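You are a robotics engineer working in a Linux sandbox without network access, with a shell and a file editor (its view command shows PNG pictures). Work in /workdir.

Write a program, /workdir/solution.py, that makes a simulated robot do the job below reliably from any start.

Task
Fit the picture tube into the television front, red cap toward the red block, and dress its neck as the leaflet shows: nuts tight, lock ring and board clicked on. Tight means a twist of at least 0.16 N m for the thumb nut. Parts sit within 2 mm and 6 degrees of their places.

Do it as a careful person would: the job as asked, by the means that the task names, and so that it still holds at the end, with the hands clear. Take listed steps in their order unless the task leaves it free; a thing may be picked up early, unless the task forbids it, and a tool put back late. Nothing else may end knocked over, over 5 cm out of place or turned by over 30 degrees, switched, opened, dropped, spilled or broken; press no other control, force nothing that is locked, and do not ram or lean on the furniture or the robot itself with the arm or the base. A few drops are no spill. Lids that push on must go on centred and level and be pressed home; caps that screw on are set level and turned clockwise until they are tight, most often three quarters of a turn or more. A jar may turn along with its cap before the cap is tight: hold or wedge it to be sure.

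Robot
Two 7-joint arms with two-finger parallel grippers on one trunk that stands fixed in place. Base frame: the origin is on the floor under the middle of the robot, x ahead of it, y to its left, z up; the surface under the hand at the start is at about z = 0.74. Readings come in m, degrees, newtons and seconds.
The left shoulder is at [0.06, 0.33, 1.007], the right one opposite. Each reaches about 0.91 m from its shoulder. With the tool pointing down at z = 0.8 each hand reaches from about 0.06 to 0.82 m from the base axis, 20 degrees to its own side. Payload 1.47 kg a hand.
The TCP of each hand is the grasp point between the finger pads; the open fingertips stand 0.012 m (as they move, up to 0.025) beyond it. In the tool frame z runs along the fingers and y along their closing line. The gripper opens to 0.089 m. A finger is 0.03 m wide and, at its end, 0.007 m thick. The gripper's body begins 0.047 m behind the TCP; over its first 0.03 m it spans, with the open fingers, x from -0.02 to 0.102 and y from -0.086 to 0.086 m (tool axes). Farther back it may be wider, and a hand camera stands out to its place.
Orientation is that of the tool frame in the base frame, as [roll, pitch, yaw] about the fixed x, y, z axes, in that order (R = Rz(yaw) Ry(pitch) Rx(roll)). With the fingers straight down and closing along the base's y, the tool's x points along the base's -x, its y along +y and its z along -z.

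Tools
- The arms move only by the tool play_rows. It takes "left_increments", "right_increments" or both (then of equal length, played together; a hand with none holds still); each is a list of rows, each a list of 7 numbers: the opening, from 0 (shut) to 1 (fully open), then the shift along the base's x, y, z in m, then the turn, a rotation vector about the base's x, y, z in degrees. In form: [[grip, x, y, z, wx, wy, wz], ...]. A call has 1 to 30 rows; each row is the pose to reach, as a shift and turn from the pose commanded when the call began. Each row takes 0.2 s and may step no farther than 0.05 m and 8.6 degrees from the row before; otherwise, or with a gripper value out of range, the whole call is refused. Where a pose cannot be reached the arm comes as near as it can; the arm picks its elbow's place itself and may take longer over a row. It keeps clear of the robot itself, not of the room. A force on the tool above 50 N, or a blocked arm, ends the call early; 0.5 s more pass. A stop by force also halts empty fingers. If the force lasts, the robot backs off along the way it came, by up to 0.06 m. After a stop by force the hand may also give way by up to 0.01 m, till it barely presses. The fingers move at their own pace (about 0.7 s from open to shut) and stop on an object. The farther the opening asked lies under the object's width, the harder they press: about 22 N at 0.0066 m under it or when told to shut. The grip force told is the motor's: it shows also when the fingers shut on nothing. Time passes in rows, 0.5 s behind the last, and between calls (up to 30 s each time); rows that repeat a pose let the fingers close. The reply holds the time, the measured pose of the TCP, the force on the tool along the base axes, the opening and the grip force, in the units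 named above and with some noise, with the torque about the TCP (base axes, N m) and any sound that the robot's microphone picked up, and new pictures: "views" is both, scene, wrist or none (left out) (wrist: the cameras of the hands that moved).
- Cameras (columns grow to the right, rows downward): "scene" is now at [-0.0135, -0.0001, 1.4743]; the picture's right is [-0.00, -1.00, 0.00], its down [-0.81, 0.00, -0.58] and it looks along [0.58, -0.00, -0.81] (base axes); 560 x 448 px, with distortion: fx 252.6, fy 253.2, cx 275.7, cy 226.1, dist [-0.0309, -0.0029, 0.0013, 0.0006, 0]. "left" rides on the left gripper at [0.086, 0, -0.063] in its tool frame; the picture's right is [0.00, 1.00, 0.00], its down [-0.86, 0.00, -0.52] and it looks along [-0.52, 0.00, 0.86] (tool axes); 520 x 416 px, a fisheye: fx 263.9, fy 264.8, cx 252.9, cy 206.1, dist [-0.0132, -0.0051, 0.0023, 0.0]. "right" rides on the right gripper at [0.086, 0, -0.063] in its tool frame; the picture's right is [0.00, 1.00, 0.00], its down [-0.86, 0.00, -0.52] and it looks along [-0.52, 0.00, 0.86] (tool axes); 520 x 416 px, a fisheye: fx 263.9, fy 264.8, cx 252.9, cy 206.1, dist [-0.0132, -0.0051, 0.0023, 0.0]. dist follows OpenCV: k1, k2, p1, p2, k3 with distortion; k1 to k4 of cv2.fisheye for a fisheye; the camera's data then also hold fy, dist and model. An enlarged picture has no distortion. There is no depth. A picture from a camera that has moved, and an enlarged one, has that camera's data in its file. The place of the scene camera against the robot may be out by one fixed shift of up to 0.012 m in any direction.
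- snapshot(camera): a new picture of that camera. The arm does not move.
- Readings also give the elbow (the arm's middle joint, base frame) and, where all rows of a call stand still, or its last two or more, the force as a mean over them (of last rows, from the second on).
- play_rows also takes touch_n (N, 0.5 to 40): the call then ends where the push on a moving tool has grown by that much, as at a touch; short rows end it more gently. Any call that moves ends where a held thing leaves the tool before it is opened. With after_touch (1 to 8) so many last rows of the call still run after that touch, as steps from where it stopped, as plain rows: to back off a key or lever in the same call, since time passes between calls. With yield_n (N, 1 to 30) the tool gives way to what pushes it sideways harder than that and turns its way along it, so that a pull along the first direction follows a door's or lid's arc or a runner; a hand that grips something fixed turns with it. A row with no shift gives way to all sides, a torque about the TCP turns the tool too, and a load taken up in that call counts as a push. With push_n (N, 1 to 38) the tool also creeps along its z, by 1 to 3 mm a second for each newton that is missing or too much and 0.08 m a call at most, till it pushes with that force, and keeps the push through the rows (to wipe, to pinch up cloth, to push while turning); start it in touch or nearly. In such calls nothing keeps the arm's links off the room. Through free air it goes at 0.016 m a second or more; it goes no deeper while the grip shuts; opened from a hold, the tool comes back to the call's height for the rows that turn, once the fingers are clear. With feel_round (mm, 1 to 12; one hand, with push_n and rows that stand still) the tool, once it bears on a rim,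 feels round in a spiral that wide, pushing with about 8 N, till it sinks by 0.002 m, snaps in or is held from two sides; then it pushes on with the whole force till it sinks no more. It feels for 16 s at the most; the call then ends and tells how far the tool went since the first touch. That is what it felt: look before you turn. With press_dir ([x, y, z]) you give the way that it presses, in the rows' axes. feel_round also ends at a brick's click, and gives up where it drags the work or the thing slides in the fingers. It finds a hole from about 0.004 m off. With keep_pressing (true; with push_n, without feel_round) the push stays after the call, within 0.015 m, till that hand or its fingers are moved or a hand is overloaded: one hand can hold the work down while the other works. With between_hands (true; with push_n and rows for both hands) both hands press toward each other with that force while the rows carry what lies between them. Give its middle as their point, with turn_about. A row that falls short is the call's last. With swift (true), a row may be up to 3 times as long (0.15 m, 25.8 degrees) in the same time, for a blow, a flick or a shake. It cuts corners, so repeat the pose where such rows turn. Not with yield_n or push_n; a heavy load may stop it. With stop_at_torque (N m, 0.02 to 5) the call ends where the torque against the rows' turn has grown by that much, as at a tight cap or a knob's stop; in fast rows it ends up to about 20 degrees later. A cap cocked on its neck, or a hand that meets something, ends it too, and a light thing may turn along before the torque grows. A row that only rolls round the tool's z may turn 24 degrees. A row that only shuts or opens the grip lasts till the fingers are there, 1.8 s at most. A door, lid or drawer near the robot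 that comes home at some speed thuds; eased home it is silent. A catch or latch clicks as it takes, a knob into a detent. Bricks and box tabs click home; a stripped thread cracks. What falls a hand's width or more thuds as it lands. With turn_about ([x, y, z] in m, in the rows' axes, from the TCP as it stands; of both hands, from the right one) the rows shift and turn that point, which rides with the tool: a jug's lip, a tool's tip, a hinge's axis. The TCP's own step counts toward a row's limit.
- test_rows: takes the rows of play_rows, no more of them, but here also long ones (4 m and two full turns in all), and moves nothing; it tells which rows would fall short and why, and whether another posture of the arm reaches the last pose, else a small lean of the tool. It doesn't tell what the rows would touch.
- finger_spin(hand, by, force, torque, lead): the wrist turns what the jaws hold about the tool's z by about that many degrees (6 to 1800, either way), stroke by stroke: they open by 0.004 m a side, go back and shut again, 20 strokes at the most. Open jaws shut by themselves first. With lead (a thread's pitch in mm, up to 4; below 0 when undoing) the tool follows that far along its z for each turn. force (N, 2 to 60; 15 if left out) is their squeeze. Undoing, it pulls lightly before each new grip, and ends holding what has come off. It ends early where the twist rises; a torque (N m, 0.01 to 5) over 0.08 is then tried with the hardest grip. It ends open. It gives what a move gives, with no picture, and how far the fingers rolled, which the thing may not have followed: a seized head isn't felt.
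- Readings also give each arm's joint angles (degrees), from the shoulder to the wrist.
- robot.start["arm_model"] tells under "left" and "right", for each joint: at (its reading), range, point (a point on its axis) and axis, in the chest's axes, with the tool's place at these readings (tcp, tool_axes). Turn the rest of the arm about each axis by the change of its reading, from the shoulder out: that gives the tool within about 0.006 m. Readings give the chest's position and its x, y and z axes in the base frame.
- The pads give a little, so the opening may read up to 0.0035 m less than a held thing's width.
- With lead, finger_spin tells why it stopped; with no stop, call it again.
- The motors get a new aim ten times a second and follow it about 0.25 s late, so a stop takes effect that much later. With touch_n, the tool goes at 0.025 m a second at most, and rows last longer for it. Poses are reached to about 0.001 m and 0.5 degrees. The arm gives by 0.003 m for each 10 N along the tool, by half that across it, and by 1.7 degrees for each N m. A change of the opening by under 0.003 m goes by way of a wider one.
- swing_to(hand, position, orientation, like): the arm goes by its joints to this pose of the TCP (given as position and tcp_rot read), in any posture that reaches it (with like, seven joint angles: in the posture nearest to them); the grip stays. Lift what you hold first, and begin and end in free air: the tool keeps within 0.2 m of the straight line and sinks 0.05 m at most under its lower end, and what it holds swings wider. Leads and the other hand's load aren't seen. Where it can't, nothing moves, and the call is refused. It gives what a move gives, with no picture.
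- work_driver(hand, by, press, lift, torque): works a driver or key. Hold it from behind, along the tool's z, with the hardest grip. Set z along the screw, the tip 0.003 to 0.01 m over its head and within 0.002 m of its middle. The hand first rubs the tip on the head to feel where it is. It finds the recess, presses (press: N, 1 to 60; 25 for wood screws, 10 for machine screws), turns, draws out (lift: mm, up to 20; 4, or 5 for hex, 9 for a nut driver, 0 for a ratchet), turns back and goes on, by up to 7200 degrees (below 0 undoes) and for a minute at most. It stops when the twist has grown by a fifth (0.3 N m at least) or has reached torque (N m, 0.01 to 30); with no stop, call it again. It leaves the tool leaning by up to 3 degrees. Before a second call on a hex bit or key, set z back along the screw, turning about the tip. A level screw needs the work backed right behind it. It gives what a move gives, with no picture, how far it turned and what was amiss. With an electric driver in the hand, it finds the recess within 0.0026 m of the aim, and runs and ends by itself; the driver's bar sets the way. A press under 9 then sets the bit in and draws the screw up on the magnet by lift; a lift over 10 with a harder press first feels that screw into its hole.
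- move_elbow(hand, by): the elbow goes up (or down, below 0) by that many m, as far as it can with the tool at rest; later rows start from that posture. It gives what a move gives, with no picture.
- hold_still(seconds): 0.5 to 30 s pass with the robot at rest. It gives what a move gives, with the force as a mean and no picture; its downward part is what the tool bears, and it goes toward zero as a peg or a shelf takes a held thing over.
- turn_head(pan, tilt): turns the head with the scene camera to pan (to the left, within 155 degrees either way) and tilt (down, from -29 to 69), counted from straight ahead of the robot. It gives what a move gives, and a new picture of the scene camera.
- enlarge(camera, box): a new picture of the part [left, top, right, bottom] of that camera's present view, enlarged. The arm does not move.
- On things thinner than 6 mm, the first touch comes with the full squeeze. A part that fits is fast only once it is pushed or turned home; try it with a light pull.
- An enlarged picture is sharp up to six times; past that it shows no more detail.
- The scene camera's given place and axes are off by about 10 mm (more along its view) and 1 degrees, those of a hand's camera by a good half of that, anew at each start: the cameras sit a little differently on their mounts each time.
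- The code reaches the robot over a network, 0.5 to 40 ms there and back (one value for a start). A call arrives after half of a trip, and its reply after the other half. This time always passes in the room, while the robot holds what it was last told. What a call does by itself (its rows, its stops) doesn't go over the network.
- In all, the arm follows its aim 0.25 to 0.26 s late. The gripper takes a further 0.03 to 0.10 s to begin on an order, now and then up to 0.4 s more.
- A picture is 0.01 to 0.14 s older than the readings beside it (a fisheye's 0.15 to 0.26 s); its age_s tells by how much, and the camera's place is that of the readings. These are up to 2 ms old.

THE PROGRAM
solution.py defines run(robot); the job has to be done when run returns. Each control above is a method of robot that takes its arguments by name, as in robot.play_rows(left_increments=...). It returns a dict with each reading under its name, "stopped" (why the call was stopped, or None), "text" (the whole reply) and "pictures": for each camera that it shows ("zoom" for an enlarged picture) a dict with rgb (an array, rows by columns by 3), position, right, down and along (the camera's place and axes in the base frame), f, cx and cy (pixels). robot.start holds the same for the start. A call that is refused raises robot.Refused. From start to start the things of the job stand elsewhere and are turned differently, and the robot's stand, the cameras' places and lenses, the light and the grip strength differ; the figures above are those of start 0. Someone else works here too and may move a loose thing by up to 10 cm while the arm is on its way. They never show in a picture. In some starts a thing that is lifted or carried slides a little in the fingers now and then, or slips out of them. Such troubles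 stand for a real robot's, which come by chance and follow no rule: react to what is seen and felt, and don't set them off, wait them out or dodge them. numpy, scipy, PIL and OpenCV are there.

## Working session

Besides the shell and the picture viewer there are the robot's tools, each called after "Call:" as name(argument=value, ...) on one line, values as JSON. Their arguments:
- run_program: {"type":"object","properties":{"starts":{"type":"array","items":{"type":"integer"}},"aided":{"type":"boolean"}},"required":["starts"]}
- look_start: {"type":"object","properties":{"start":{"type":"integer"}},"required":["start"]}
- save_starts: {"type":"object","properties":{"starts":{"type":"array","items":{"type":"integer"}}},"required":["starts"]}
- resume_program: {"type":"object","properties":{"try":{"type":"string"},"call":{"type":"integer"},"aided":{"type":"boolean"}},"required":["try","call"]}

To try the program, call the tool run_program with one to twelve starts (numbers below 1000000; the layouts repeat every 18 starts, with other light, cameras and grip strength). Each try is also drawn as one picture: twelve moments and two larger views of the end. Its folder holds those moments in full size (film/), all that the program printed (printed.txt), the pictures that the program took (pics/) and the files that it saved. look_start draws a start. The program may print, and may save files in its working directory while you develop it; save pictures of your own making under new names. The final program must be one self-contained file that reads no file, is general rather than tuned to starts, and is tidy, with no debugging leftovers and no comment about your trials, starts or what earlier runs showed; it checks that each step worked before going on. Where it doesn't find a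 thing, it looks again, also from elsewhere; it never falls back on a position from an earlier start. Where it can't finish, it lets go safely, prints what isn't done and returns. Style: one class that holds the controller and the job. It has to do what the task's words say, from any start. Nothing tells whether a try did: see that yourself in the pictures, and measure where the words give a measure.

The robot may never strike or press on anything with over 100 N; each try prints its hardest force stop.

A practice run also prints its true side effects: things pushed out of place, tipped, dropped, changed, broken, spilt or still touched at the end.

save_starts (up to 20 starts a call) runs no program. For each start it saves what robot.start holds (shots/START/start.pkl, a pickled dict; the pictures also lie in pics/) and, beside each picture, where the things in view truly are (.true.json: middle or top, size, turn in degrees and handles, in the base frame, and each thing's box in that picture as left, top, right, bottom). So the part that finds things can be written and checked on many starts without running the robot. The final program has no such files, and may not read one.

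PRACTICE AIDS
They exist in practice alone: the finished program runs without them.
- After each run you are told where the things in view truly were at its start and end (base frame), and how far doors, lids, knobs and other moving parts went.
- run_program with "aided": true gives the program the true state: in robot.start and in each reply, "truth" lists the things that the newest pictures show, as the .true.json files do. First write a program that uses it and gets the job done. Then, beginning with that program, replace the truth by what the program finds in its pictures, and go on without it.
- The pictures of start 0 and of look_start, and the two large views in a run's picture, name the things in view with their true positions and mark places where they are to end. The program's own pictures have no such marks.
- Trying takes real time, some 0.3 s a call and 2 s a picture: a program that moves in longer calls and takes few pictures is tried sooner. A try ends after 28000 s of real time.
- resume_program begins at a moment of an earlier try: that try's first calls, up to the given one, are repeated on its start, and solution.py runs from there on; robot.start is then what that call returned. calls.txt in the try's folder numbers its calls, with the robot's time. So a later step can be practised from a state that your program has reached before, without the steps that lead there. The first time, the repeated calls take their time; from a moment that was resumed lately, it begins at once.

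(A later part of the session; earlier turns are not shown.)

Call:
run_program(starts=[0,1,2,4,6,7,8,10,12,13,15,16])

```text
start 0: the program ran to its end; ended at 12 s after 8 calls; force stops 0; side effects: none; picture: runs/015_start0/film.png
truly, at the start (base frame, m): television front middle [0.448, 0.053, 0.764], turned 86.0 degrees; picture tube middle [0.477, 0.294, 0.839], turned -89.0 degrees; degaussing coil middle [0.567, -0.338, 0.755], turned -153.0 degrees; deflection yoke middle [0.517, -0.2, 0.781], turned 149.0 degrees; purple magnet ring middle [0.338, -0.223, 0.756], turned 1.0 degrees; purple magnet ring middle [0.413, -0.292, 0.756], turned 1.0 degrees; red magnet ring middle [0.412, -0.152, 0.756], turned 1.0 degrees; red magnet ring middle [0.338, -0.293, 0.756], turned 1.0 degrees; blue magnet ring middle [0.414, -0.362, 0.756], turned 1.0 degrees; blue magnet ring middle [0.337, -0.153, 0.756], turned 1.0 degrees; spacer ring middle [0.413, -0.222, 0.756], turned -89.0 degrees; thumb nut middle [0.349, 0.373, 0.757], turned 25.0 degrees; thumb nut middle [0.332, 0.322, 0.757], turned -89.0 degrees; thumb nut middle [0.333, 0.262, 0.757], turned -89.0 degrees; thumb nut middle [0.333, 0.202, 0.757], turned -89.0 degrees; lock ring middle [0.329, -0.374, 0.753], turned 170.0 degrees
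truly, at the end (base frame, m): television front middle [0.448, 0.053, 0.764], turned 86.0 degrees; picture tube middle [0.477, 0.294, 0.839], turned -89.0 degrees; degaussing coil middle [0.567, -0.338, 0.755], turned -153.0 degrees; deflection yoke middle [0.517, -0.2, 0.781], turned 149.0 degrees; purple magnet ring middle [0.338, -0.223, 0.756], turned 1.0 degrees; purple magnet ring middle [0.413, -0.292, 0.756], turned 1.0 degrees; red magnet ring middle [0.412, -0.152, 0.756], turned 1.0 degrees; red magnet ring middle [0.338, -0.293, 0.756], turned 1.0 degrees; blue magnet ring middle [0.414, -0.362, 0.756], turned 1.0 degrees; blue magnet ring middle [0.337, -0.153, 0.756], turned 1.0 degrees; spacer ring middle [0.413, -0.222, 0.756], turned -89.0 degrees; thumb nut middle [0.349, 0.373, 0.757], turned 25.0 degrees; thumb nut middle [0.332, 0.322, 0.757], turned -89.0 degrees; thumb nut middle [0.333, 0.262, 0.757], turned -89.0 degrees; thumb nut middle [0.333, 0.202, 0.757], turned -89.0 degrees; lock ring middle [0.329, -0.374, 0.753], turned 170.0 degrees
err [ 0.4 -0.7 -0.5] t 5.7 left [0.3004, 0.4693, 1.0695] [179.7, -0.2, -0.1] J7 -25.6 F [-0.4, 0.1, -1.1] M [0.01, 0.01, 0.0] w 0.0883 0.0 None {}
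err [-0.3  0.9  0. ] t 11.8 right [0.2997, -0.4691, 1.07] [-179.8, -0.2, -0.1] J7 -10.1 F [-0.13, -0.02, -0.25] M [0.01, -0.01, -0.07] w 0.0888 0.1 None {}
mat 114 207 299 95
(445, 560, 3) 819.1 666.2 162.5 [np.float64(101.0), np.int32(177), np.float64(216.66666666666669), np.int32(312)]
(445, 560, 3) 831.7 305.6 162.0 [np.float64(210.66666666666669), np.int32(177), np.float64(326.33333333333337), np.int32(312)]
(445, 560, 3) 822.9 -57.5 162.3 [np.float64(320.33333333333337), np.int32(177), np.float64(436.0), np.int32(312)]

start 1: the program ran to its end; ended at 12 s after 8 calls; force stops 0; side effects: none; picture: runs/015_start1/film.png
truly, at the start (base frame, m): television front middle [0.565, 0.015, 0.764], turned -90.0 degrees; picture tube middle [0.585, 0.275, 0.839], turned -90.0 degrees; degaussing coil middle [0.651, -0.388, 0.755], turned -147.0 degrees; deflection yoke middle [0.679, -0.166, 0.781], turned 174.0 degrees; purple magnet ring middle [0.44, -0.24, 0.756], turned 0.0 degrees; purple magnet ring middle [0.515, -0.31, 0.756], turned 0.0 degrees; red magnet ring middle [0.515, -0.17, 0.756], turned 0.0 degrees; red magnet ring middle [0.44, -0.31, 0.756], turned 0.0 degrees; blue magnet ring middle [0.515, -0.38, 0.756], turned 0.0 degrees; blue magnet ring middle [0.44, -0.17, 0.756], turned 0.0 degrees; spacer ring middle [0.515, -0.24, 0.756], turned -90.0 degrees; thumb nut middle [0.423, 0.355, 0.757], turned 41.0 degrees; thumb nut middle [0.44, 0.305, 0.757], turned -90.0 degrees; thumb nut middle [0.438, 0.259, 0.757], turned -81.0 degrees; thumb nut middle [0.44, 0.185, 0.757], turned -90.0 degrees; lock ring middle [0.44, -0.38, 0.753], turned -90.0 degrees
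truly, at the end (base frame, m): television front middle [0.565, 0.015, 0.764], turned -90.0 degrees; picture tube middle [0.585, 0.275, 0.839], turned -90.0 degrees; degaussing coil middle [0.651, -0.388, 0.755], turned -147.0 degrees; deflection yoke middle [0.679, -0.166, 0.781], turned 174.0 degrees; purple magnet ring middle [0.44, -0.24, 0.756], turned 0.0 degrees; purple magnet ring middle [0.515, -0.31, 0.756], turned 0.0 degrees; red magnet ring middle [0.515, -0.17, 0.756], turned 0.0 degrees; red magnet ring middle [0.44, -0.31, 0.756], turned 0.0 degrees; blue magnet ring middle [0.515, -0.38, 0.756], turned 0.0 degrees; blue magnet ring middle [0.44, -0.17, 0.756], turned 0.0 degrees; spacer ring middle [0.515, -0.24, 0.756], turned -90.0 degrees; thumb nut middle [0.423, 0.355, 0.757], turned 41.0 degrees; thumb nut middle [0.44, 0.305, 0.757], turned -90.0 degrees; thumb nut middle [0.438, 0.259, 0.757], turned -81.0 degrees; thumb nut middle [0.44, 0.185, 0.757], turned -90.0 degrees; lock ring middle [0.44, -0.38, 0.753], turned -90.0 degrees
err [-1.6 -0.6  0.2] t 5.7 left [0.2984, 0.4694, 1.0702] [179.9, 0.1, -0.2] J7 -29.0 F [-1.0, -1.6, 0.7] M [0.01, 0.01, 0.04] w 0.0889 0.1 None {}
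err [-0.9  0.4  0.9] t 11.8 right [0.2991, -0.4696, 1.0709] [179.8, -0.2, -0.2] J7 -9.6 F [-0.09, -0.34, -0.34] M [0.0, -0.02, 0.02] w 0.0887 0.1 None {}
mat 111 201 324 99
(445, 560, 3) 932.0 650.6 177.0 [np.float64(98.0), np.int32(171), np.float64(222.0), np.int32(310)]
(445, 560, 3) 943.2 272.7 176.6 [np.float64(216.0), np.int32(171), np.float64(340.0), np.int32(310)]
(445, 560, 3) 933.2 -105.5 176.9 [np.float64(334.0), np.int32(171), np.float64(458.0), np.int32(310)]

start 2: the program ran to its end; ended at 12 s after 8 calls; force stops 0; side effects: none; picture: runs/015_start2/film.png
truly, at the start (base frame, m): television front middle [0.515, 0.065, 0.764], turned -90.0 degrees; picture tube middle [0.535, 0.325, 0.839], turned -90.0 degrees; degaussing coil middle [0.574, -0.403, 0.754], turned -88.0 degrees; deflection yoke middle [0.577, -0.102, 0.781], turned 71.0 degrees; purple magnet ring middle [0.39, -0.19, 0.756], turned 0.0 degrees; purple magnet ring middle [0.465, -0.26, 0.756], turned 0.0 degrees; red magnet ring middle [0.465, -0.12, 0.756], turned 0.0 degrees; red magnet ring middle [0.39, -0.26, 0.756], turned 0.0 degrees; blue magnet ring middle [0.465, -0.33, 0.756], turned 0.0 degrees; blue magnet ring middle [0.39, -0.12, 0.756], turned 0.0 degrees; spacer ring middle [0.465, -0.19, 0.756], turned -90.0 degrees; thumb nut middle [0.39, 0.415, 0.757], turned -90.0 degrees; thumb nut middle [0.39, 0.355, 0.757], turned -90.0 degrees; thumb nut middle [0.39, 0.295, 0.757], turned -90.0 degrees; thumb nut middle [0.382, 0.216, 0.757], turned -24.0 degrees; lock ring middle [0.39, -0.33, 0.753], turned -90.0 degrees
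truly, at the end (base frame, m): television front middle [0.515, 0.065, 0.764], turned -90.0 degrees; picture tube middle [0.535, 0.325, 0.839], turned -90.0 degrees; degaussing coil middle [0.574, -0.403, 0.754], turned -88.0 degrees; deflection yoke middle [0.577, -0.102, 0.781], turned 71.0 degrees; purple magnet ring middle [0.39, -0.19, 0.756], turned 0.0 degrees; purple magnet ring middle [0.465, -0.26, 0.756], turned 0.0 degrees; red magnet ring middle [0.465, -0.12, 0.756], turned 0.0 degrees; red magnet ring middle [0.39, -0.26, 0.756], turned 0.0 degrees; blue magnet ring middle [0.465, -0.33, 0.756], turned 0.0 degrees; blue magnet ring middle [0.39, -0.12, 0.756], turned 0.0 degrees; spacer ring middle [0.465, -0.19, 0.756], turned -90.0 degrees; thumb nut middle [0.39, 0.415, 0.757], turned -90.0 degrees; thumb nut middle [0.39, 0.355, 0.757], turned -90.0 degrees; thumb nut middle [0.39, 0.295, 0.757], turned -90.0 degrees; thumb nut middle [0.382, 0.216, 0.757], turned -24.0 degrees; lock ring middle [0.39, -0.33, 0.753], turned -90.0 degrees
err [ 0.   0.7 -0.3] t 5.7 left [0.3, 0.4707, 1.0697] [180.0, -0.1, 0.0] J7 -16.1 F [-0.6, -0.7, 0.1] M [0.0, -0.03, 0.0] w 0.089 0.0 None {}
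err [-0.4  0.1  0.6] t 11.7 right [0.2996, -0.4699, 1.0706] [-179.8, -0.1, 0.3] J7 -8.9 F [0.02, -0.26, 0.0] M [0.0, -0.02, 0.01] w 0.0889 0.1 None {}
mat 91 215 333 104
(445, 560, 3) 878.5 694.7 127.3 [np.float64(78.0), np.int32(185), np.float64(205.0), np.int32(329)]
(445, 560, 3) 891.2 321.2 127.1 [np.float64(199.0), np.int32(185), np.float64(326.0), np.int32(329)]
(445, 560, 3) 883.8 -53.7 127.3 [np.float64(320.0), np.int32(185), np.float64(447.0), np.int32(329)]

start 4: the program ran to its end; ended at 12 s after 8 calls; force stops 0; side effects: none; picture: runs/015_start4/film.png
truly, at the start (base frame, m): television front middle [0.515, 0.173, 0.764], turned -90.0 degrees; picture tube middle [0.534, 0.433, 0.839], turned -90.0 degrees; degaussing coil middle [0.613, -0.198, 0.755], turned -123.0 degrees; deflection yoke middle [0.561, -0.058, 0.781], turned 45.0 degrees; purple magnet ring middle [0.391, -0.082, 0.756], turned 0.0 degrees; purple magnet ring middle [0.466, -0.152, 0.756], turned 0.0 degrees; red magnet ring middle [0.465, -0.012, 0.756], turned 0.0 degrees; red magnet ring middle [0.391, -0.152, 0.756], turned 0.0 degrees; blue magnet ring middle [0.466, -0.222, 0.756], turned 0.0 degrees; blue magnet ring middle [0.39, -0.012, 0.756], turned 0.0 degrees; spacer ring middle [0.466, -0.082, 0.756], turned -90.0 degrees; thumb nut middle [0.388, 0.523, 0.757], turned -90.0 degrees; thumb nut middle [0.388, 0.463, 0.757], turned -90.0 degrees; thumb nut middle [0.389, 0.403, 0.757], turned -90.0 degrees; thumb nut middle [0.389, 0.343, 0.757], turned -90.0 degrees; lock ring middle [0.391, -0.222, 0.753], turned -90.0 degrees
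truly, at the end (base frame, m): television front middle [0.515, 0.173, 0.764], turned -90.0 degrees; picture tube middle [0.534, 0.433, 0.839], turned -90.0 degrees; degaussing coil middle [0.613, -0.198, 0.755], turned -123.0 degrees; deflection yoke middle [0.561, -0.058, 0.781], turned 45.0 degrees; purple magnet ring middle [0.391, -0.082, 0.756], turned 0.0 degrees; purple magnet ring middle [0.466, -0.152, 0.756], turned 0.0 degrees; red magnet ring middle [0.465, -0.012, 0.756], turned 0.0 degrees; red magnet ring middle [0.391, -0.152, 0.756], turned 0.0 degrees; blue magnet ring middle [0.466, -0.222, 0.756], turned 0.0 degrees; blue magnet ring middle [0.39, -0.012, 0.756], turned 0.0 degrees; spacer ring middle [0.466, -0.082, 0.756], turned -90.0 degrees; thumb nut middle [0.388, 0.523, 0.757], turned -90.0 degrees; thumb nut middle [0.388, 0.463, 0.757], turned -90.0 degrees; thumb nut middle [0.389, 0.403, 0.757], turned -90.0 degrees; thumb nut middle [0.389, 0.343, 0.757], turned -90.0 degrees; lock ring middle [0.391, -0.222, 0.753], turned -90.0 degrees
err [-0.2  0.   0.2] t 5.7 left [0.2998, 0.47, 1.0702] [179.8, 0.0, 0.1] J7 -7.6 F [-0.1, 0.1, 0.6] M [0.0, 0.02, 0.02] w 0.0888 0.1 None {}
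err [-0.2  0.3  0.1] t 11.8 right [0.2998, -0.4697, 1.0701] [-179.8, -0.1, -0.1] J7 -21.1 F [0.04, -0.35, 0.03] M [-0.01, -0.02, -0.04] w 0.0889 0.0 None {}
mat 94 186 317 145
(445, 560, 3) 688.1 602.6 169.0 [np.float64(81.0), np.int32(156), np.float64(202.66666666666669), np.int32(341)]
(445, 560, 3) 697.2 325.2 168.7 [np.float64(196.66666666666669), np.int32(156), np.float64(318.33333333333337), np.int32(341)]
(445, 560, 3) 693.0 45.6 168.9 [np.float64(312.33333333333337), np.int32(156), np.float64(434.0), np.int32(341)]

start 6: the program ran to its end; ended at 12 s after 8 calls; force stops 0; side effects: none; picture: runs/015_start6/film.png
truly, at the start (base frame, m): television front middle [0.515, 0.065, 0.764], turned -90.0 degrees; picture tube middle [0.535, 0.325, 0.839], turned -90.0 degrees; degaussing coil middle [0.611, -0.32, 0.755], turned -13.0 degrees; deflection yoke middle [0.311, -0.056, 0.781], turned -117.0 degrees; purple magnet ring middle [0.39, -0.19, 0.756], turned 0.0 degrees; purple magnet ring middle [0.465, -0.26, 0.756], turned 0.0 degrees; red magnet ring middle [0.465, -0.12, 0.756], turned 0.0 degrees; red magnet ring middle [0.39, -0.26, 0.756], turned 0.0 degrees; blue magnet ring middle [0.465, -0.33, 0.756], turned 0.0 degrees; blue magnet ring middle [0.39, -0.12, 0.756], turned 0.0 degrees; spacer ring middle [0.465, -0.19, 0.756], turned -90.0 degrees; thumb nut middle [0.39, 0.415, 0.757], turned -90.0 degrees; thumb nut middle [0.4, 0.35, 0.757], turned -157.0 degrees; thumb nut middle [0.403, 0.301, 0.757], turned 156.0 degrees; thumb nut middle [0.383, 0.223, 0.757], turned -80.0 degrees; lock ring middle [0.39, -0.33, 0.753], turned -90.0 degrees
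truly, at the end (base frame, m): television front middle [0.515, 0.065, 0.764], turned -90.0 degrees; picture tube middle [0.535, 0.325, 0.839], turned -90.0 degrees; degaussing coil middle [0.611, -0.32, 0.755], turned -13.0 degrees; deflection yoke middle [0.311, -0.056, 0.781], turned -117.0 degrees; purple magnet ring middle [0.39, -0.19, 0.756], turned 0.0 degrees; purple magnet ring middle [0.465, -0.26, 0.756], turned 0.0 degrees; red magnet ring middle [0.465, -0.12, 0.756], turned 0.0 degrees; red magnet ring middle [0.39, -0.26, 0.756], turned 0.0 degrees; blue magnet ring middle [0.465, -0.33, 0.756], turned 0.0 degrees; blue magnet ring middle [0.39, -0.12, 0.756], turned 0.0 degrees; spacer ring middle [0.465, -0.19, 0.756], turned -90.0 degrees; thumb nut middle [0.39, 0.415, 0.757], turned -90.0 degrees; thumb nut middle [0.4, 0.35, 0.757], turned -157.0 degrees; thumb nut middle [0.403, 0.301, 0.757], turned 156.0 degrees; thumb nut middle [0.383, 0.223, 0.757], turned -80.0 degrees; lock ring middle [0.39, -0.33, 0.753], turned -90.0 degrees
err [ 0.3  0.1 -0.5] t 5.8 left [0.3003, 0.4701, 1.0695] [-179.8, -0.1, -0.1] J7 -22.5 F [0.3, -0.3, 0.5] M [-0.02, 0.01, 0.01] w 0.0887 0.0 None {}
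err [-0.6  0.2 -0.3] t 11.8 right [0.2994, -0.4698, 1.0697] [179.8, 0.2, -0.1] J7 -4.7 F [-0.05, -0.16, 0.0] M [0.03, 0.0, 0.04] w 0.0887 0.1 None {}
mat 126 197 298 107
(445, 560, 3) 766.3 598.5 179.5 [np.float64(113.0), np.int32(167), np.float64(228.33333333333331), np.int32(314)]
(445, 560, 3) 776.2 268.5 179.0 [np.float64(222.33333333333331), np.int32(167), np.float64(337.66666666666663), np.int32(314)]
(445, 560, 3) 766.3 -62.8 179.5 [np.float64(331.66666666666663), np.int32(167), np.float64(447.0), np.int32(314)]

start 7: the program ran to its end; ended at 12 s after 8 calls; force stops 0; side effects: none; picture: runs/015_start7/film.png
truly, at the start (base frame, m): television front middle [0.465, 0.015, 0.764], turned -90.0 degrees; picture tube middle [0.488, 0.29, 0.839], turned -175.0 degrees; degaussing coil middle [0.595, -0.313, 0.755], turned -84.0 degrees; deflection yoke middle [0.3, -0.072, 0.781], turned 29.0 degrees; purple magnet ring middle [0.34, -0.24, 0.756], turned 0.0 degrees; purple magnet ring middle [0.415, -0.31, 0.756], turned 0.0 degrees; red magnet ring middle [0.415, -0.17, 0.756], turned 0.0 degrees; red magnet ring middle [0.34, -0.31, 0.756], turned 0.0 degrees; blue magnet ring middle [0.415, -0.38, 0.756], turned 0.0 degrees; blue magnet ring middle [0.34, -0.17, 0.756], turned 0.0 degrees; spacer ring middle [0.415, -0.24, 0.756], turned -90.0 degrees; thumb nut middle [0.356, 0.38, 0.757], turned -26.0 degrees; thumb nut middle [0.339, 0.288, 0.757], turned -134.0 degrees; thumb nut middle [0.34, 0.245, 0.757], turned -90.0 degrees; thumb nut middle [0.34, 0.185, 0.757], turned -90.0 degrees; lock ring middle [0.34, -0.38, 0.753], turned -90.0 degrees
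truly, at the end (base frame, m): television front middle [0.465, 0.015, 0.764], turned -90.0 degrees; picture tube middle [0.488, 0.29, 0.839], turned -175.0 degrees; degaussing coil middle [0.595, -0.313, 0.755], turned -84.0 degrees; deflection yoke middle [0.3, -0.072, 0.781], turned 29.0 degrees; purple magnet ring middle [0.34, -0.24, 0.756], turned 0.0 degrees; purple magnet ring middle [0.415, -0.31, 0.756], turned 0.0 degrees; red magnet ring middle [0.415, -0.17, 0.756], turned 0.0 degrees; red magnet ring middle [0.34, -0.31, 0.756], turned 0.0 degrees; blue magnet ring middle [0.415, -0.38, 0.756], turned 0.0 degrees; blue magnet ring middle [0.34, -0.17, 0.756], turned 0.0 degrees; spacer ring middle [0.415, -0.24, 0.756], turned -90.0 degrees; thumb nut middle [0.356, 0.38, 0.757], turned -26.0 degrees; thumb nut middle [0.339, 0.288, 0.757], turned -134.0 degrees; thumb nut middle [0.34, 0.245, 0.757], turned -90.0 degrees; thumb nut middle [0.34, 0.185, 0.757], turned -90.0 degrees; lock ring middle [0.34, -0.38, 0.753], turned -90.0 degrees
err [ 0.4 -0.4 -0.3] t 5.7 left [0.3004, 0.4696, 1.0697] [-180.0, -0.2, -0.1] J7 -22.4 F [-0.2, -0.7, 0.1] M [-0.01, -0.02, 0.02] w 0.0888 0.0 None {}
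err [-0.4 -0.4 -0.2] t 11.7 right [0.2996, -0.4704, 1.0698] [179.8, -0.1, -0.1] J7 -26.5 F [0.01, -0.4, -0.11] M [0.0, -0.02, -0.03] w 0.089 0.2 None {}
mat 129 194 283 99
(445, 560, 3) 770.6 615.2 199.5 [np.float64(116.0), np.int32(164), np.float64(226.33333333333331), np.int32(303)]
(445, 560, 3) 781.2 282.2 199.1 [np.float64(220.33333333333331), np.int32(164), np.float64(330.66666666666663), np.int32(303)]
(445, 560, 3) 772.1 -52.4 199.6 [np.float64(324.66666666666663), np.int32(164), np.float64(435.0), np.int32(303)]

start 8: the program ran to its end; ended at 12 s after 8 calls; force stops 0; side effects: none; picture: runs/015_start8/film.png
truly, at the start (base frame, m): television front middle [0.465, 0.166, 0.764], turned -90.0 degrees; picture tube middle [0.484, 0.426, 0.839], turned -90.0 degrees; degaussing coil middle [0.536, -0.114, 0.755], turned -9.0 degrees; deflection yoke middle [0.522, -0.314, 0.777], turned 128.0 degrees; purple magnet ring middle [0.34, -0.09, 0.756], turned 0.0 degrees; purple magnet ring middle [0.415, -0.159, 0.756], turned 0.0 degrees; red magnet ring middle [0.415, -0.019, 0.756], turned 0.0 degrees; red magnet ring middle [0.34, -0.16, 0.756], turned 0.0 degrees; blue magnet ring middle [0.416, -0.229, 0.756], turned 0.0 degrees; blue magnet ring middle [0.34, -0.02, 0.756], turned 0.0 degrees; spacer ring middle [0.415, -0.089, 0.756], turned -90.0 degrees; thumb nut middle [0.339, 0.515, 0.757], turned -90.0 degrees; thumb nut middle [0.351, 0.466, 0.757], turned -40.0 degrees; thumb nut middle [0.332, 0.408, 0.757], turned 76.0 degrees; thumb nut middle [0.339, 0.335, 0.757], turned -90.0 degrees; lock ring middle [0.328, -0.229, 0.753], turned -168.0 degrees
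truly, at the end (base frame, m): television front middle [0.465, 0.166, 0.764], turned -90.0 degrees; picture tube middle [0.484, 0.426, 0.839], turned -90.0 degrees; degaussing coil middle [0.536, -0.114, 0.755], turned -9.0 degrees; deflection yoke middle [0.522, -0.314, 0.777], turned 128.0 degrees; purple magnet ring middle [0.34, -0.09, 0.756], turned 0.0 degrees; purple magnet ring middle [0.415, -0.159, 0.756], turned 0.0 degrees; red magnet ring middle [0.415, -0.019, 0.756], turned 0.0 degrees; red magnet ring middle [0.34, -0.16, 0.756], turned 0.0 degrees; blue magnet ring middle [0.416, -0.229, 0.756], turned 0.0 degrees; blue magnet ring middle [0.34, -0.02, 0.756], turned 0.0 degrees; spacer ring middle [0.415, -0.089, 0.756], turned -90.0 degrees; thumb nut middle [0.339, 0.515, 0.757], turned -90.0 degrees; thumb nut middle [0.351, 0.466, 0.757], turned -40.0 degrees; thumb nut middle [0.332, 0.408, 0.757], turned 76.0 degrees; thumb nut middle [0.339, 0.335, 0.757], turned -90.0 degrees; lock ring middle [0.328, -0.229, 0.753], turned -168.0 degrees
err [0.1 1.3 1.5] t 5.7 left [0.3001, 0.4713, 1.0715] [179.9, 0.2, 0.3] J7 -19.6 F [-0.2, -0.5, 0.8] M [0.0, -0.01, 0.01] w 0.089 0.0 None {}
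err [ 0.1  0.3 -1.4] t 11.8 right [0.3001, -0.4697, 1.0686] [180.0, -0.2, 0.1] J7 -20.7 F [-0.26, -0.42, -0.05] M [0.01, 0.01, 0.02] w 0.0888 0.0 None {}
mat 71 179 333 139
(445, 560, 3) 714.0 662.4 192.4 [np.float64(58.0), np.int32(149), np.float64(185.0), np.int32(328)]
(445, 560, 3) 726.1 362.9 192.0 [np.float64(179.0), np.int32(149), np.float64(306.0), np.int32(328)]
(445, 560, 3) 722.9 61.4 192.0 [np.float64(300.0), np.int32(149), np.float64(427.0), np.int32(328)]

start 10: the program ran to its end; ended at 12 s after 8 calls; force stops 0; side effects: none; picture: runs/015_start10/film.png
truly, at the start (base frame, m): television front middle [0.615, 0.065, 0.764], turned -90.0 degrees; picture tube middle [0.635, 0.325, 0.839], turned -90.0 degrees; degaussing coil middle [0.77, -0.288, 0.754], turned 115.0 degrees; deflection yoke middle [0.684, -0.1, 0.781], turned 124.0 degrees; purple magnet ring middle [0.49, -0.19, 0.756], turned 0.0 degrees; purple magnet ring middle [0.565, -0.26, 0.756], turned 0.0 degrees; red magnet ring middle [0.565, -0.12, 0.756], turned 0.0 degrees; red magnet ring middle [0.49, -0.26, 0.756], turned 0.0 degrees; blue magnet ring middle [0.565, -0.33, 0.756], turned 0.0 degrees; blue magnet ring middle [0.49, -0.12, 0.756], turned 0.0 degrees; spacer ring middle [0.565, -0.19, 0.756], turned -90.0 degrees; thumb nut middle [0.49, 0.415, 0.757], turned -90.0 degrees; thumb nut middle [0.49, 0.355, 0.757], turned -90.0 degrees; thumb nut middle [0.474, 0.3, 0.757], turned -30.0 degrees; thumb nut middle [0.49, 0.235, 0.757], turned -90.0 degrees; lock ring middle [0.49, -0.33, 0.753], turned -90.0 degrees
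truly, at the end (base frame, m): television front middle [0.615, 0.065, 0.764], turned -90.0 degrees; picture tube middle [0.635, 0.325, 0.839], turned -90.0 degrees; degaussing coil middle [0.77, -0.288, 0.754], turned 115.0 degrees; deflection yoke middle [0.684, -0.1, 0.781], turned 124.0 degrees; purple magnet ring middle [0.49, -0.19, 0.756], turned 0.0 degrees; purple magnet ring middle [0.565, -0.26, 0.756], turned 0.0 degrees; red magnet ring middle [0.565, -0.12, 0.756], turned 0.0 degrees; red magnet ring middle [0.49, -0.26, 0.756], turned 0.0 degrees; blue magnet ring middle [0.565, -0.33, 0.756], turned 0.0 degrees; blue magnet ring middle [0.49, -0.12, 0.756], turned 0.0 degrees; spacer ring middle [0.565, -0.19, 0.756], turned -90.0 degrees; thumb nut middle [0.49, 0.415, 0.757], turned -90.0 degrees; thumb nut middle [0.49, 0.355, 0.757], turned -90.0 degrees; thumb nut middle [0.474, 0.3, 0.757], turned -30.0 degrees; thumb nut middle [0.49, 0.235, 0.757], turned -90.0 degrees; lock ring middle [0.49, -0.33, 0.753], turned -90.0 degrees
err [ 0.2  0.5 -0.1] t 5.7 left [0.3002, 0.4705, 1.0699] [179.8, -0.2, 0.1] J7 -21.6 F [0.0, 0.0, 0.4] M [0.03, 0.01, 0.01] w 0.0888 0.1 None {}
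err [ 0.3  0.5 -0.2] t 11.8 right [0.3003, -0.4695, 1.0698] [-179.9, -0.1, 0.3] J7 -8.5 F [0.0, 0.25, 0.04] M [0.01, 0.0, 0.0] w 0.0886 0.1 None {}
mat 122 201 308 112
(445, 560, 3) 812.8 595.5 161.8 [np.float64(109.0), np.int32(171), np.float64(227.66666666666669), np.int32(323)]
(445, 560, 3) 822.1 265.9 161.3 [np.float64(221.66666666666669), np.int32(171), np.float64(340.33333333333337), np.int32(323)]
(445, 560, 3) 812.8 -64.9 161.8 [np.float64(334.33333333333337), np.int32(171), np.float64(453.0), np.int32(323)]

start 12: the program ran to its end; ended at 12 s after 8 calls; force stops 0; side effects: none; picture: runs/015_start12/film.png
truly, at the start (base frame, m): television front middle [0.565, 0.065, 0.764], turned -90.0 degrees; picture tube middle [0.585, 0.325, 0.839], turned -90.0 degrees; degaussing coil middle [0.657, -0.375, 0.755], turned -72.0 degrees; deflection yoke middle [0.424, -0.051, 0.781], turned -97.0 degrees; purple magnet ring middle [0.44, -0.19, 0.756], turned 0.0 degrees; purple magnet ring middle [0.515, -0.26, 0.756], turned 0.0 degrees; red magnet ring middle [0.515, -0.12, 0.756], turned 0.0 degrees; red magnet ring middle [0.44, -0.26, 0.756], turned 0.0 degrees; blue magnet ring middle [0.515, -0.33, 0.756], turned 0.0 degrees; blue magnet ring middle [0.44, -0.12, 0.756], turned 0.0 degrees; spacer ring middle [0.515, -0.19, 0.756], turned -90.0 degrees; thumb nut middle [0.44, 0.415, 0.757], turned -90.0 degrees; thumb nut middle [0.448, 0.369, 0.757], turned 75.0 degrees; thumb nut middle [0.44, 0.295, 0.757], turned -90.0 degrees; thumb nut middle [0.44, 0.235, 0.757], turned -90.0 degrees; lock ring middle [0.423, -0.344, 0.753], turned 23.0 degrees
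truly, at the end (base frame, m): television front middle [0.565, 0.065, 0.764], turned -90.0 degrees; picture tube middle [0.585, 0.325, 0.839], turned -90.0 degrees; degaussing coil middle [0.657, -0.375, 0.755], turned -72.0 degrees; deflection yoke middle [0.424, -0.051, 0.781], turned -97.0 degrees; purple magnet ring middle [0.44, -0.19, 0.756], turned 0.0 degrees; purple magnet ring middle [0.515, -0.26, 0.756], turned 0.0 degrees; red magnet ring middle [0.515, -0.12, 0.756], turned 0.0 degrees; red magnet ring middle [0.44, -0.26, 0.756], turned 0.0 degrees; blue magnet ring middle [0.515, -0.33, 0.756], turned 0.0 degrees; blue magnet ring middle [0.44, -0.12, 0.756], turned 0.0 degrees; spacer ring middle [0.515, -0.19, 0.756], turned -90.0 degrees; thumb nut middle [0.44, 0.415, 0.757], turned -90.0 degrees; thumb nut middle [0.448, 0.369, 0.757], turned 75.0 degrees; thumb nut middle [0.44, 0.295, 0.757], turned -90.0 degrees; thumb nut middle [0.44, 0.235, 0.757], turned -90.0 degrees; lock ring middle [0.423, -0.344, 0.753], turned 23.0 degrees
err [-0.2 -0.8  0.3] t 5.7 left [0.2998, 0.4692, 1.0703] [179.8, -0.2, 0.1] J7 -15.9 F [1.0, 0.4, 0.2] M [0.04, 0.01, -0.04] w 0.0885 0.0 None {}
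err [-0.6 -0.2  0. ] t 11.7 right [0.2994, -0.4702, 1.07] [-179.8, -0.2, 0.2] J7 -9.1 F [-0.2, 0.02, 0.11] M [-0.01, 0.01, -0.03] w 0.0889 0.0 None {}
mat 125 208 280 88
(445, 560, 3) 865.9 659.8 167.7 [np.float64(112.0), np.int32(178), np.float64(221.33333333333331), np.int32(306)]
(445, 560, 3) 877.5 301.8 167.4 [np.float64(215.33333333333331), np.int32(178), np.float64(324.66666666666663), np.int32(306)]
(445, 560, 3) 869.0 -58.5 167.7 [np.float64(318.66666666666663), np.int32(178), np.float64(428.0), np.int32(306)]

start 13: the program ran to its end; ended at 12 s after 8 calls; force stops 0; side effects: none; picture: runs/015_start13/film.png
truly, at the start (base frame, m): television front middle [0.479, 0.168, 0.764], turned -116.0 degrees; picture tube middle [0.485, 0.425, 0.839], turned -90.0 degrees; degaussing coil middle [0.615, -0.244, 0.753], turned -158.0 degrees; deflection yoke middle [0.498, -0.064, 0.781], turned -156.0 degrees; purple magnet ring middle [0.34, -0.09, 0.756], turned 0.0 degrees; purple magnet ring middle [0.415, -0.16, 0.756], turned 0.0 degrees; red magnet ring middle [0.415, -0.02, 0.756], turned 0.0 degrees; red magnet ring middle [0.34, -0.16, 0.756], turned 0.0 degrees; blue magnet ring middle [0.415, -0.23, 0.756], turned 0.0 degrees; blue magnet ring middle [0.34, -0.02, 0.756], turned 0.0 degrees; spacer ring middle [0.415, -0.09, 0.756], turned -90.0 degrees; thumb nut middle [0.34, 0.515, 0.757], turned -90.0 degrees; thumb nut middle [0.34, 0.455, 0.757], turned -90.0 degrees; thumb nut middle [0.34, 0.395, 0.757], turned -90.0 degrees; thumb nut middle [0.34, 0.335, 0.757], turned -90.0 degrees; lock ring middle [0.34, -0.23, 0.753], turned -90.0 degrees
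truly, at the end (base frame, m): television front middle [0.479, 0.168, 0.764], turned -116.0 degrees; picture tube middle [0.485, 0.425, 0.839], turned -90.0 degrees; degaussing coil middle [0.615, -0.244, 0.753], turned -158.0 degrees; deflection yoke middle [0.498, -0.064, 0.781], turned -156.0 degrees; purple magnet ring middle [0.34, -0.09, 0.756], turned 0.0 degrees; purple magnet ring middle [0.415, -0.16, 0.756], turned 0.0 degrees; red magnet ring middle [0.415, -0.02, 0.756], turned 0.0 degrees; red magnet ring middle [0.34, -0.16, 0.756], turned 0.0 degrees; blue magnet ring middle [0.415, -0.23, 0.756], turned 0.0 degrees; blue magnet ring middle [0.34, -0.02, 0.756], turned 0.0 degrees; spacer ring middle [0.415, -0.09, 0.756], turned -90.0 degrees; thumb nut middle [0.34, 0.515, 0.757], turned -90.0 degrees; thumb nut middle [0.34, 0.455, 0.757], turned -90.0 degrees; thumb nut middle [0.34, 0.395, 0.757], turned -90.0 degrees; thumb nut middle [0.34, 0.335, 0.757], turned -90.0 degrees; lock ring middle [0.34, -0.23, 0.753], turned -90.0 degrees
err [-0.5  0.2  1. ] t 5.7 left [0.2995, 0.4702, 1.071] [180.0, -0.3, 0.1] J7 -17.5 F [-0.1, 1.0, -0.1] M [-0.01, -0.01, -0.01] w 0.0889 0.1 None {}
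err [0.  0.6 0.2] t 11.8 right [0.3, -0.4694, 1.0702] [179.9, -0.2, 0.1] J7 -24.7 F [0.0, 0.05, -0.07] M [0.04, 0.01, 0.03] w 0.0889 0.1 None {}
mat 105 175 310 154
(445, 560, 3) 618.2 564.7 186.4 [np.float64(92.0), np.int32(145), np.float64(211.33333333333331), np.int32(339)]
(445, 560, 3) 626.9 305.8 186.2 [np.float64(205.33333333333331), np.int32(145), np.float64(324.66666666666663), np.int32(339)]
(445, 560, 3) 621.6 45.2 186.4 [np.float64(318.66666666666663), np.int32(145), np.float64(438.0), np.int32(339)]

start 15: the program ran to its end; ended at 12 s after 8 calls; force stops 0; side effects: none; picture: runs/015_start15/film.png
truly, at the start (base frame, m): television front middle [0.495, 0.059, 0.764], turned 58.0 degrees; picture tube middle [0.535, 0.325, 0.839], turned -90.0 degrees; degaussing coil middle [0.582, -0.33, 0.755], turned 73.0 degrees; deflection yoke middle [0.563, -0.142, 0.781], turned -166.0 degrees; purple magnet ring middle [0.39, -0.19, 0.756], turned 0.0 degrees; purple magnet ring middle [0.465, -0.26, 0.756], turned 0.0 degrees; red magnet ring middle [0.465, -0.12, 0.756], turned 0.0 degrees; red magnet ring middle [0.39, -0.26, 0.756], turned 0.0 degrees; blue magnet ring middle [0.465, -0.33, 0.756], turned 0.0 degrees; blue magnet ring middle [0.39, -0.12, 0.756], turned 0.0 degrees; spacer ring middle [0.465, -0.19, 0.756], turned -90.0 degrees; thumb nut middle [0.39, 0.415, 0.757], turned -90.0 degrees; thumb nut middle [0.39, 0.355, 0.757], turned -90.0 degrees; thumb nut middle [0.37, 0.308, 0.757], turned -125.0 degrees; thumb nut middle [0.379, 0.253, 0.757], turned -35.0 degrees; lock ring middle [0.39, -0.33, 0.753], turned -90.0 degrees
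truly, at the end (base frame, m): television front middle [0.495, 0.059, 0.764], turned 58.0 degrees; picture tube middle [0.535, 0.325, 0.839], turned -90.0 degrees; degaussing coil middle [0.582, -0.33, 0.755], turned 73.0 degrees; deflection yoke middle [0.563, -0.142, 0.781], turned -166.0 degrees; purple magnet ring middle [0.39, -0.19, 0.756], turned 0.0 degrees; purple magnet ring middle [0.465, -0.26, 0.756], turned 0.0 degrees; red magnet ring middle [0.465, -0.12, 0.756], turned 0.0 degrees; red magnet ring middle [0.39, -0.26, 0.756], turned 0.0 degrees; blue magnet ring middle [0.465, -0.33, 0.756], turned 0.0 degrees; blue magnet ring middle [0.39, -0.12, 0.756], turned 0.0 degrees; spacer ring middle [0.465, -0.19, 0.756], turned -90.0 degrees; thumb nut middle [0.39, 0.415, 0.757], turned -90.0 degrees; thumb nut middle [0.39, 0.355, 0.757], turned -90.0 degrees; thumb nut middle [0.37, 0.308, 0.757], turned -125.0 degrees; thumb nut middle [0.379, 0.253, 0.757], turned -35.0 degrees; lock ring middle [0.39, -0.33, 0.753], turned -90.0 degrees
err [0.1 0.5 0. ] t 5.7 left [0.3001, 0.4705, 1.07] [179.8, -0.2, 0.2] J7 -16.0 F [0.2, -0.6, 0.1] M [0.01, 0.01, -0.01] w 0.0886 0.1 None {}
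err [0.5 0.2 0.9] t 11.7 right [0.3005, -0.4698, 1.0709] [-179.8, 0.1, 0.1] J7 -9.7 F [0.15, -0.24, -0.19] M [0.02, 0.0, -0.01] w 0.0887 0.1 None {}
mat 130 180 294 116
(445, 560, 3) 731.3 570.4 217.9 [np.float64(117.0), np.int32(150), np.float64(231.0), np.int32(306)]
(445, 560, 3) 739.6 261.8 217.5 [np.float64(225.0), np.int32(150), np.float64(339.0), np.int32(306)]
(445, 560, 3) 730.4 -45.8 217.9 [np.float64(333.0), np.int32(150), np.float64(447.0), np.int32(306)]

start 16: the program ran to its end; ended at 12 s after 8 calls; force stops 0; side effects: none; picture: runs/015_start16/film.png
truly, at the start (base frame, m): television front middle [0.452, 0.101, 0.764], turned 135.0 degrees; picture tube middle [0.501, 0.364, 0.839], turned -162.0 degrees; degaussing coil middle [0.572, -0.249, 0.755], turned 145.0 degrees; deflection yoke middle [0.535, -0.1, 0.781], turned -90.0 degrees; purple magnet ring middle [0.34, -0.14, 0.756], turned 0.0 degrees; purple magnet ring middle [0.415, -0.21, 0.756], turned 0.0 degrees; red magnet ring middle [0.415, -0.07, 0.756], turned 0.0 degrees; red magnet ring middle [0.34, -0.21, 0.756], turned 0.0 degrees; blue magnet ring middle [0.415, -0.28, 0.756], turned 0.0 degrees; blue magnet ring middle [0.34, -0.07, 0.756], turned 0.0 degrees; spacer ring middle [0.415, -0.14, 0.756], turned -90.0 degrees; thumb nut middle [0.34, 0.465, 0.757], turned -90.0 degrees; thumb nut middle [0.328, 0.405, 0.757], turned -150.0 degrees; thumb nut middle [0.32, 0.346, 0.757], turned 152.0 degrees; thumb nut middle [0.34, 0.285, 0.757], turned -90.0 degrees; lock ring middle [0.34, -0.28, 0.753], turned -90.0 degrees
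truly, at the end (base frame, m): television front middle [0.452, 0.101, 0.764], turned 135.0 degrees; picture tube middle [0.501, 0.364, 0.839], turned -162.0 degrees; degaussing coil middle [0.572, -0.249, 0.755], turned 145.0 degrees; deflection yoke middle [0.535, -0.1, 0.781], turned -90.0 degrees; purple magnet ring middle [0.34, -0.14, 0.756], turned 0.0 degrees; purple magnet ring middle [0.415, -0.21, 0.756], turned 0.0 degrees; red magnet ring middle [0.415, -0.07, 0.756], turned 0.0 degrees; red magnet ring middle [0.34, -0.21, 0.756], turned 0.0 degrees; blue magnet ring middle [0.415, -0.28, 0.756], turned 0.0 degrees; blue magnet ring middle [0.34, -0.07, 0.756], turned 0.0 degrees; spacer ring middle [0.415, -0.14, 0.756], turned -90.0 degrees; thumb nut middle [0.34, 0.465, 0.757], turned -90.0 degrees; thumb nut middle [0.328, 0.405, 0.757], turned -150.0 degrees; thumb nut middle [0.32, 0.346, 0.757], turned 152.0 degrees; thumb nut middle [0.34, 0.285, 0.757], turned -90.0 degrees; lock ring middle [0.34, -0.28, 0.753], turned -90.0 degrees
err [-0.8  0.4  0.9] t 5.8 left [0.2992, 0.4704, 1.0709] [179.8, -0.3, 0.0] J7 -24.2 F [-0.2, -0.5, -0.2] M [0.0, 0.0, 0.0] w 0.0889 0.0 None {}
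err [-0.5 -1.5  0.5] t 11.9 right [0.2995, -0.4715, 1.0705] [-179.9, 0.2, 0.1] J7 -16.7 F [-0.26, -0.29, 0.02] M [0.0, -0.01, -0.04] w 0.0888 0.0 None {}
mat 67 182 376 167
(445, 560, 3) 662.5 604.7 159.6 [np.float64(54.0), np.int32(152), np.float64(195.33333333333334), np.int32(359)]
(445, 560, 3) 673.1 315.1 159.3 [np.float64(189.33333333333334), np.int32(152), np.float64(330.6666666666667), np.int32(359)]
(445, 560, 3) 667.1 23.2 159.5 [np.float64(324.6666666666667), np.int32(152), np.float64(466.0), np.int32(359)]
```

```bash
cd /workdir; ls runs; cat runs/*_start10/printed.txt | cut -c1-200
```

```text
002_start1
003_start5
004_start5
005_start5
006_start3
007_start3
008_start3
009_start3
010_start3
011_start3
012_start3
013_start3
014_start3
015_start0
015_start1
015_start10
015_start12
015_start13
015_start15
015_start16
015_start2
015_start4
015_start6
015_start7
015_start8
err [ 0.2  0.5 -0.1] t 5.7 left [0.3002, 0.4705, 1.0699] [179.8, -0.2, 0.1] J7 -21.6 F [0.0, 0.0, 0.4] M [0.03, 0.01, 0.01] w 0.0888 0.1 None {}
err [ 0.3  0.5 -0.2] t 11.8 right [0.3003, -0.4695, 1.0698] [-179.9, -0.1, 0.3] J7 -8.5 F [0.0, 0.25, 0.04] M [0.01, 0.0, 0.0] w 0.0886 0.1 None {}
mat 122 201 308 112
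(445, 560, 3) 812.8 595.5 161.8 [np.float64(109.0), np.int32(171), np.float64(227.66666666666669), np.int32(323)]
(445, 560, 3) 822.1 265.9 161.3 [np.float64(221.66666666666669), np.int32(171), np.float64(340.33333333333337), np.int32(323)]
(445, 560, 3) 812.8 -64.9 161.8 [np.float64(334.33333333333337), np.int32(171), np.float64(453.0), np.int32(323)]
```

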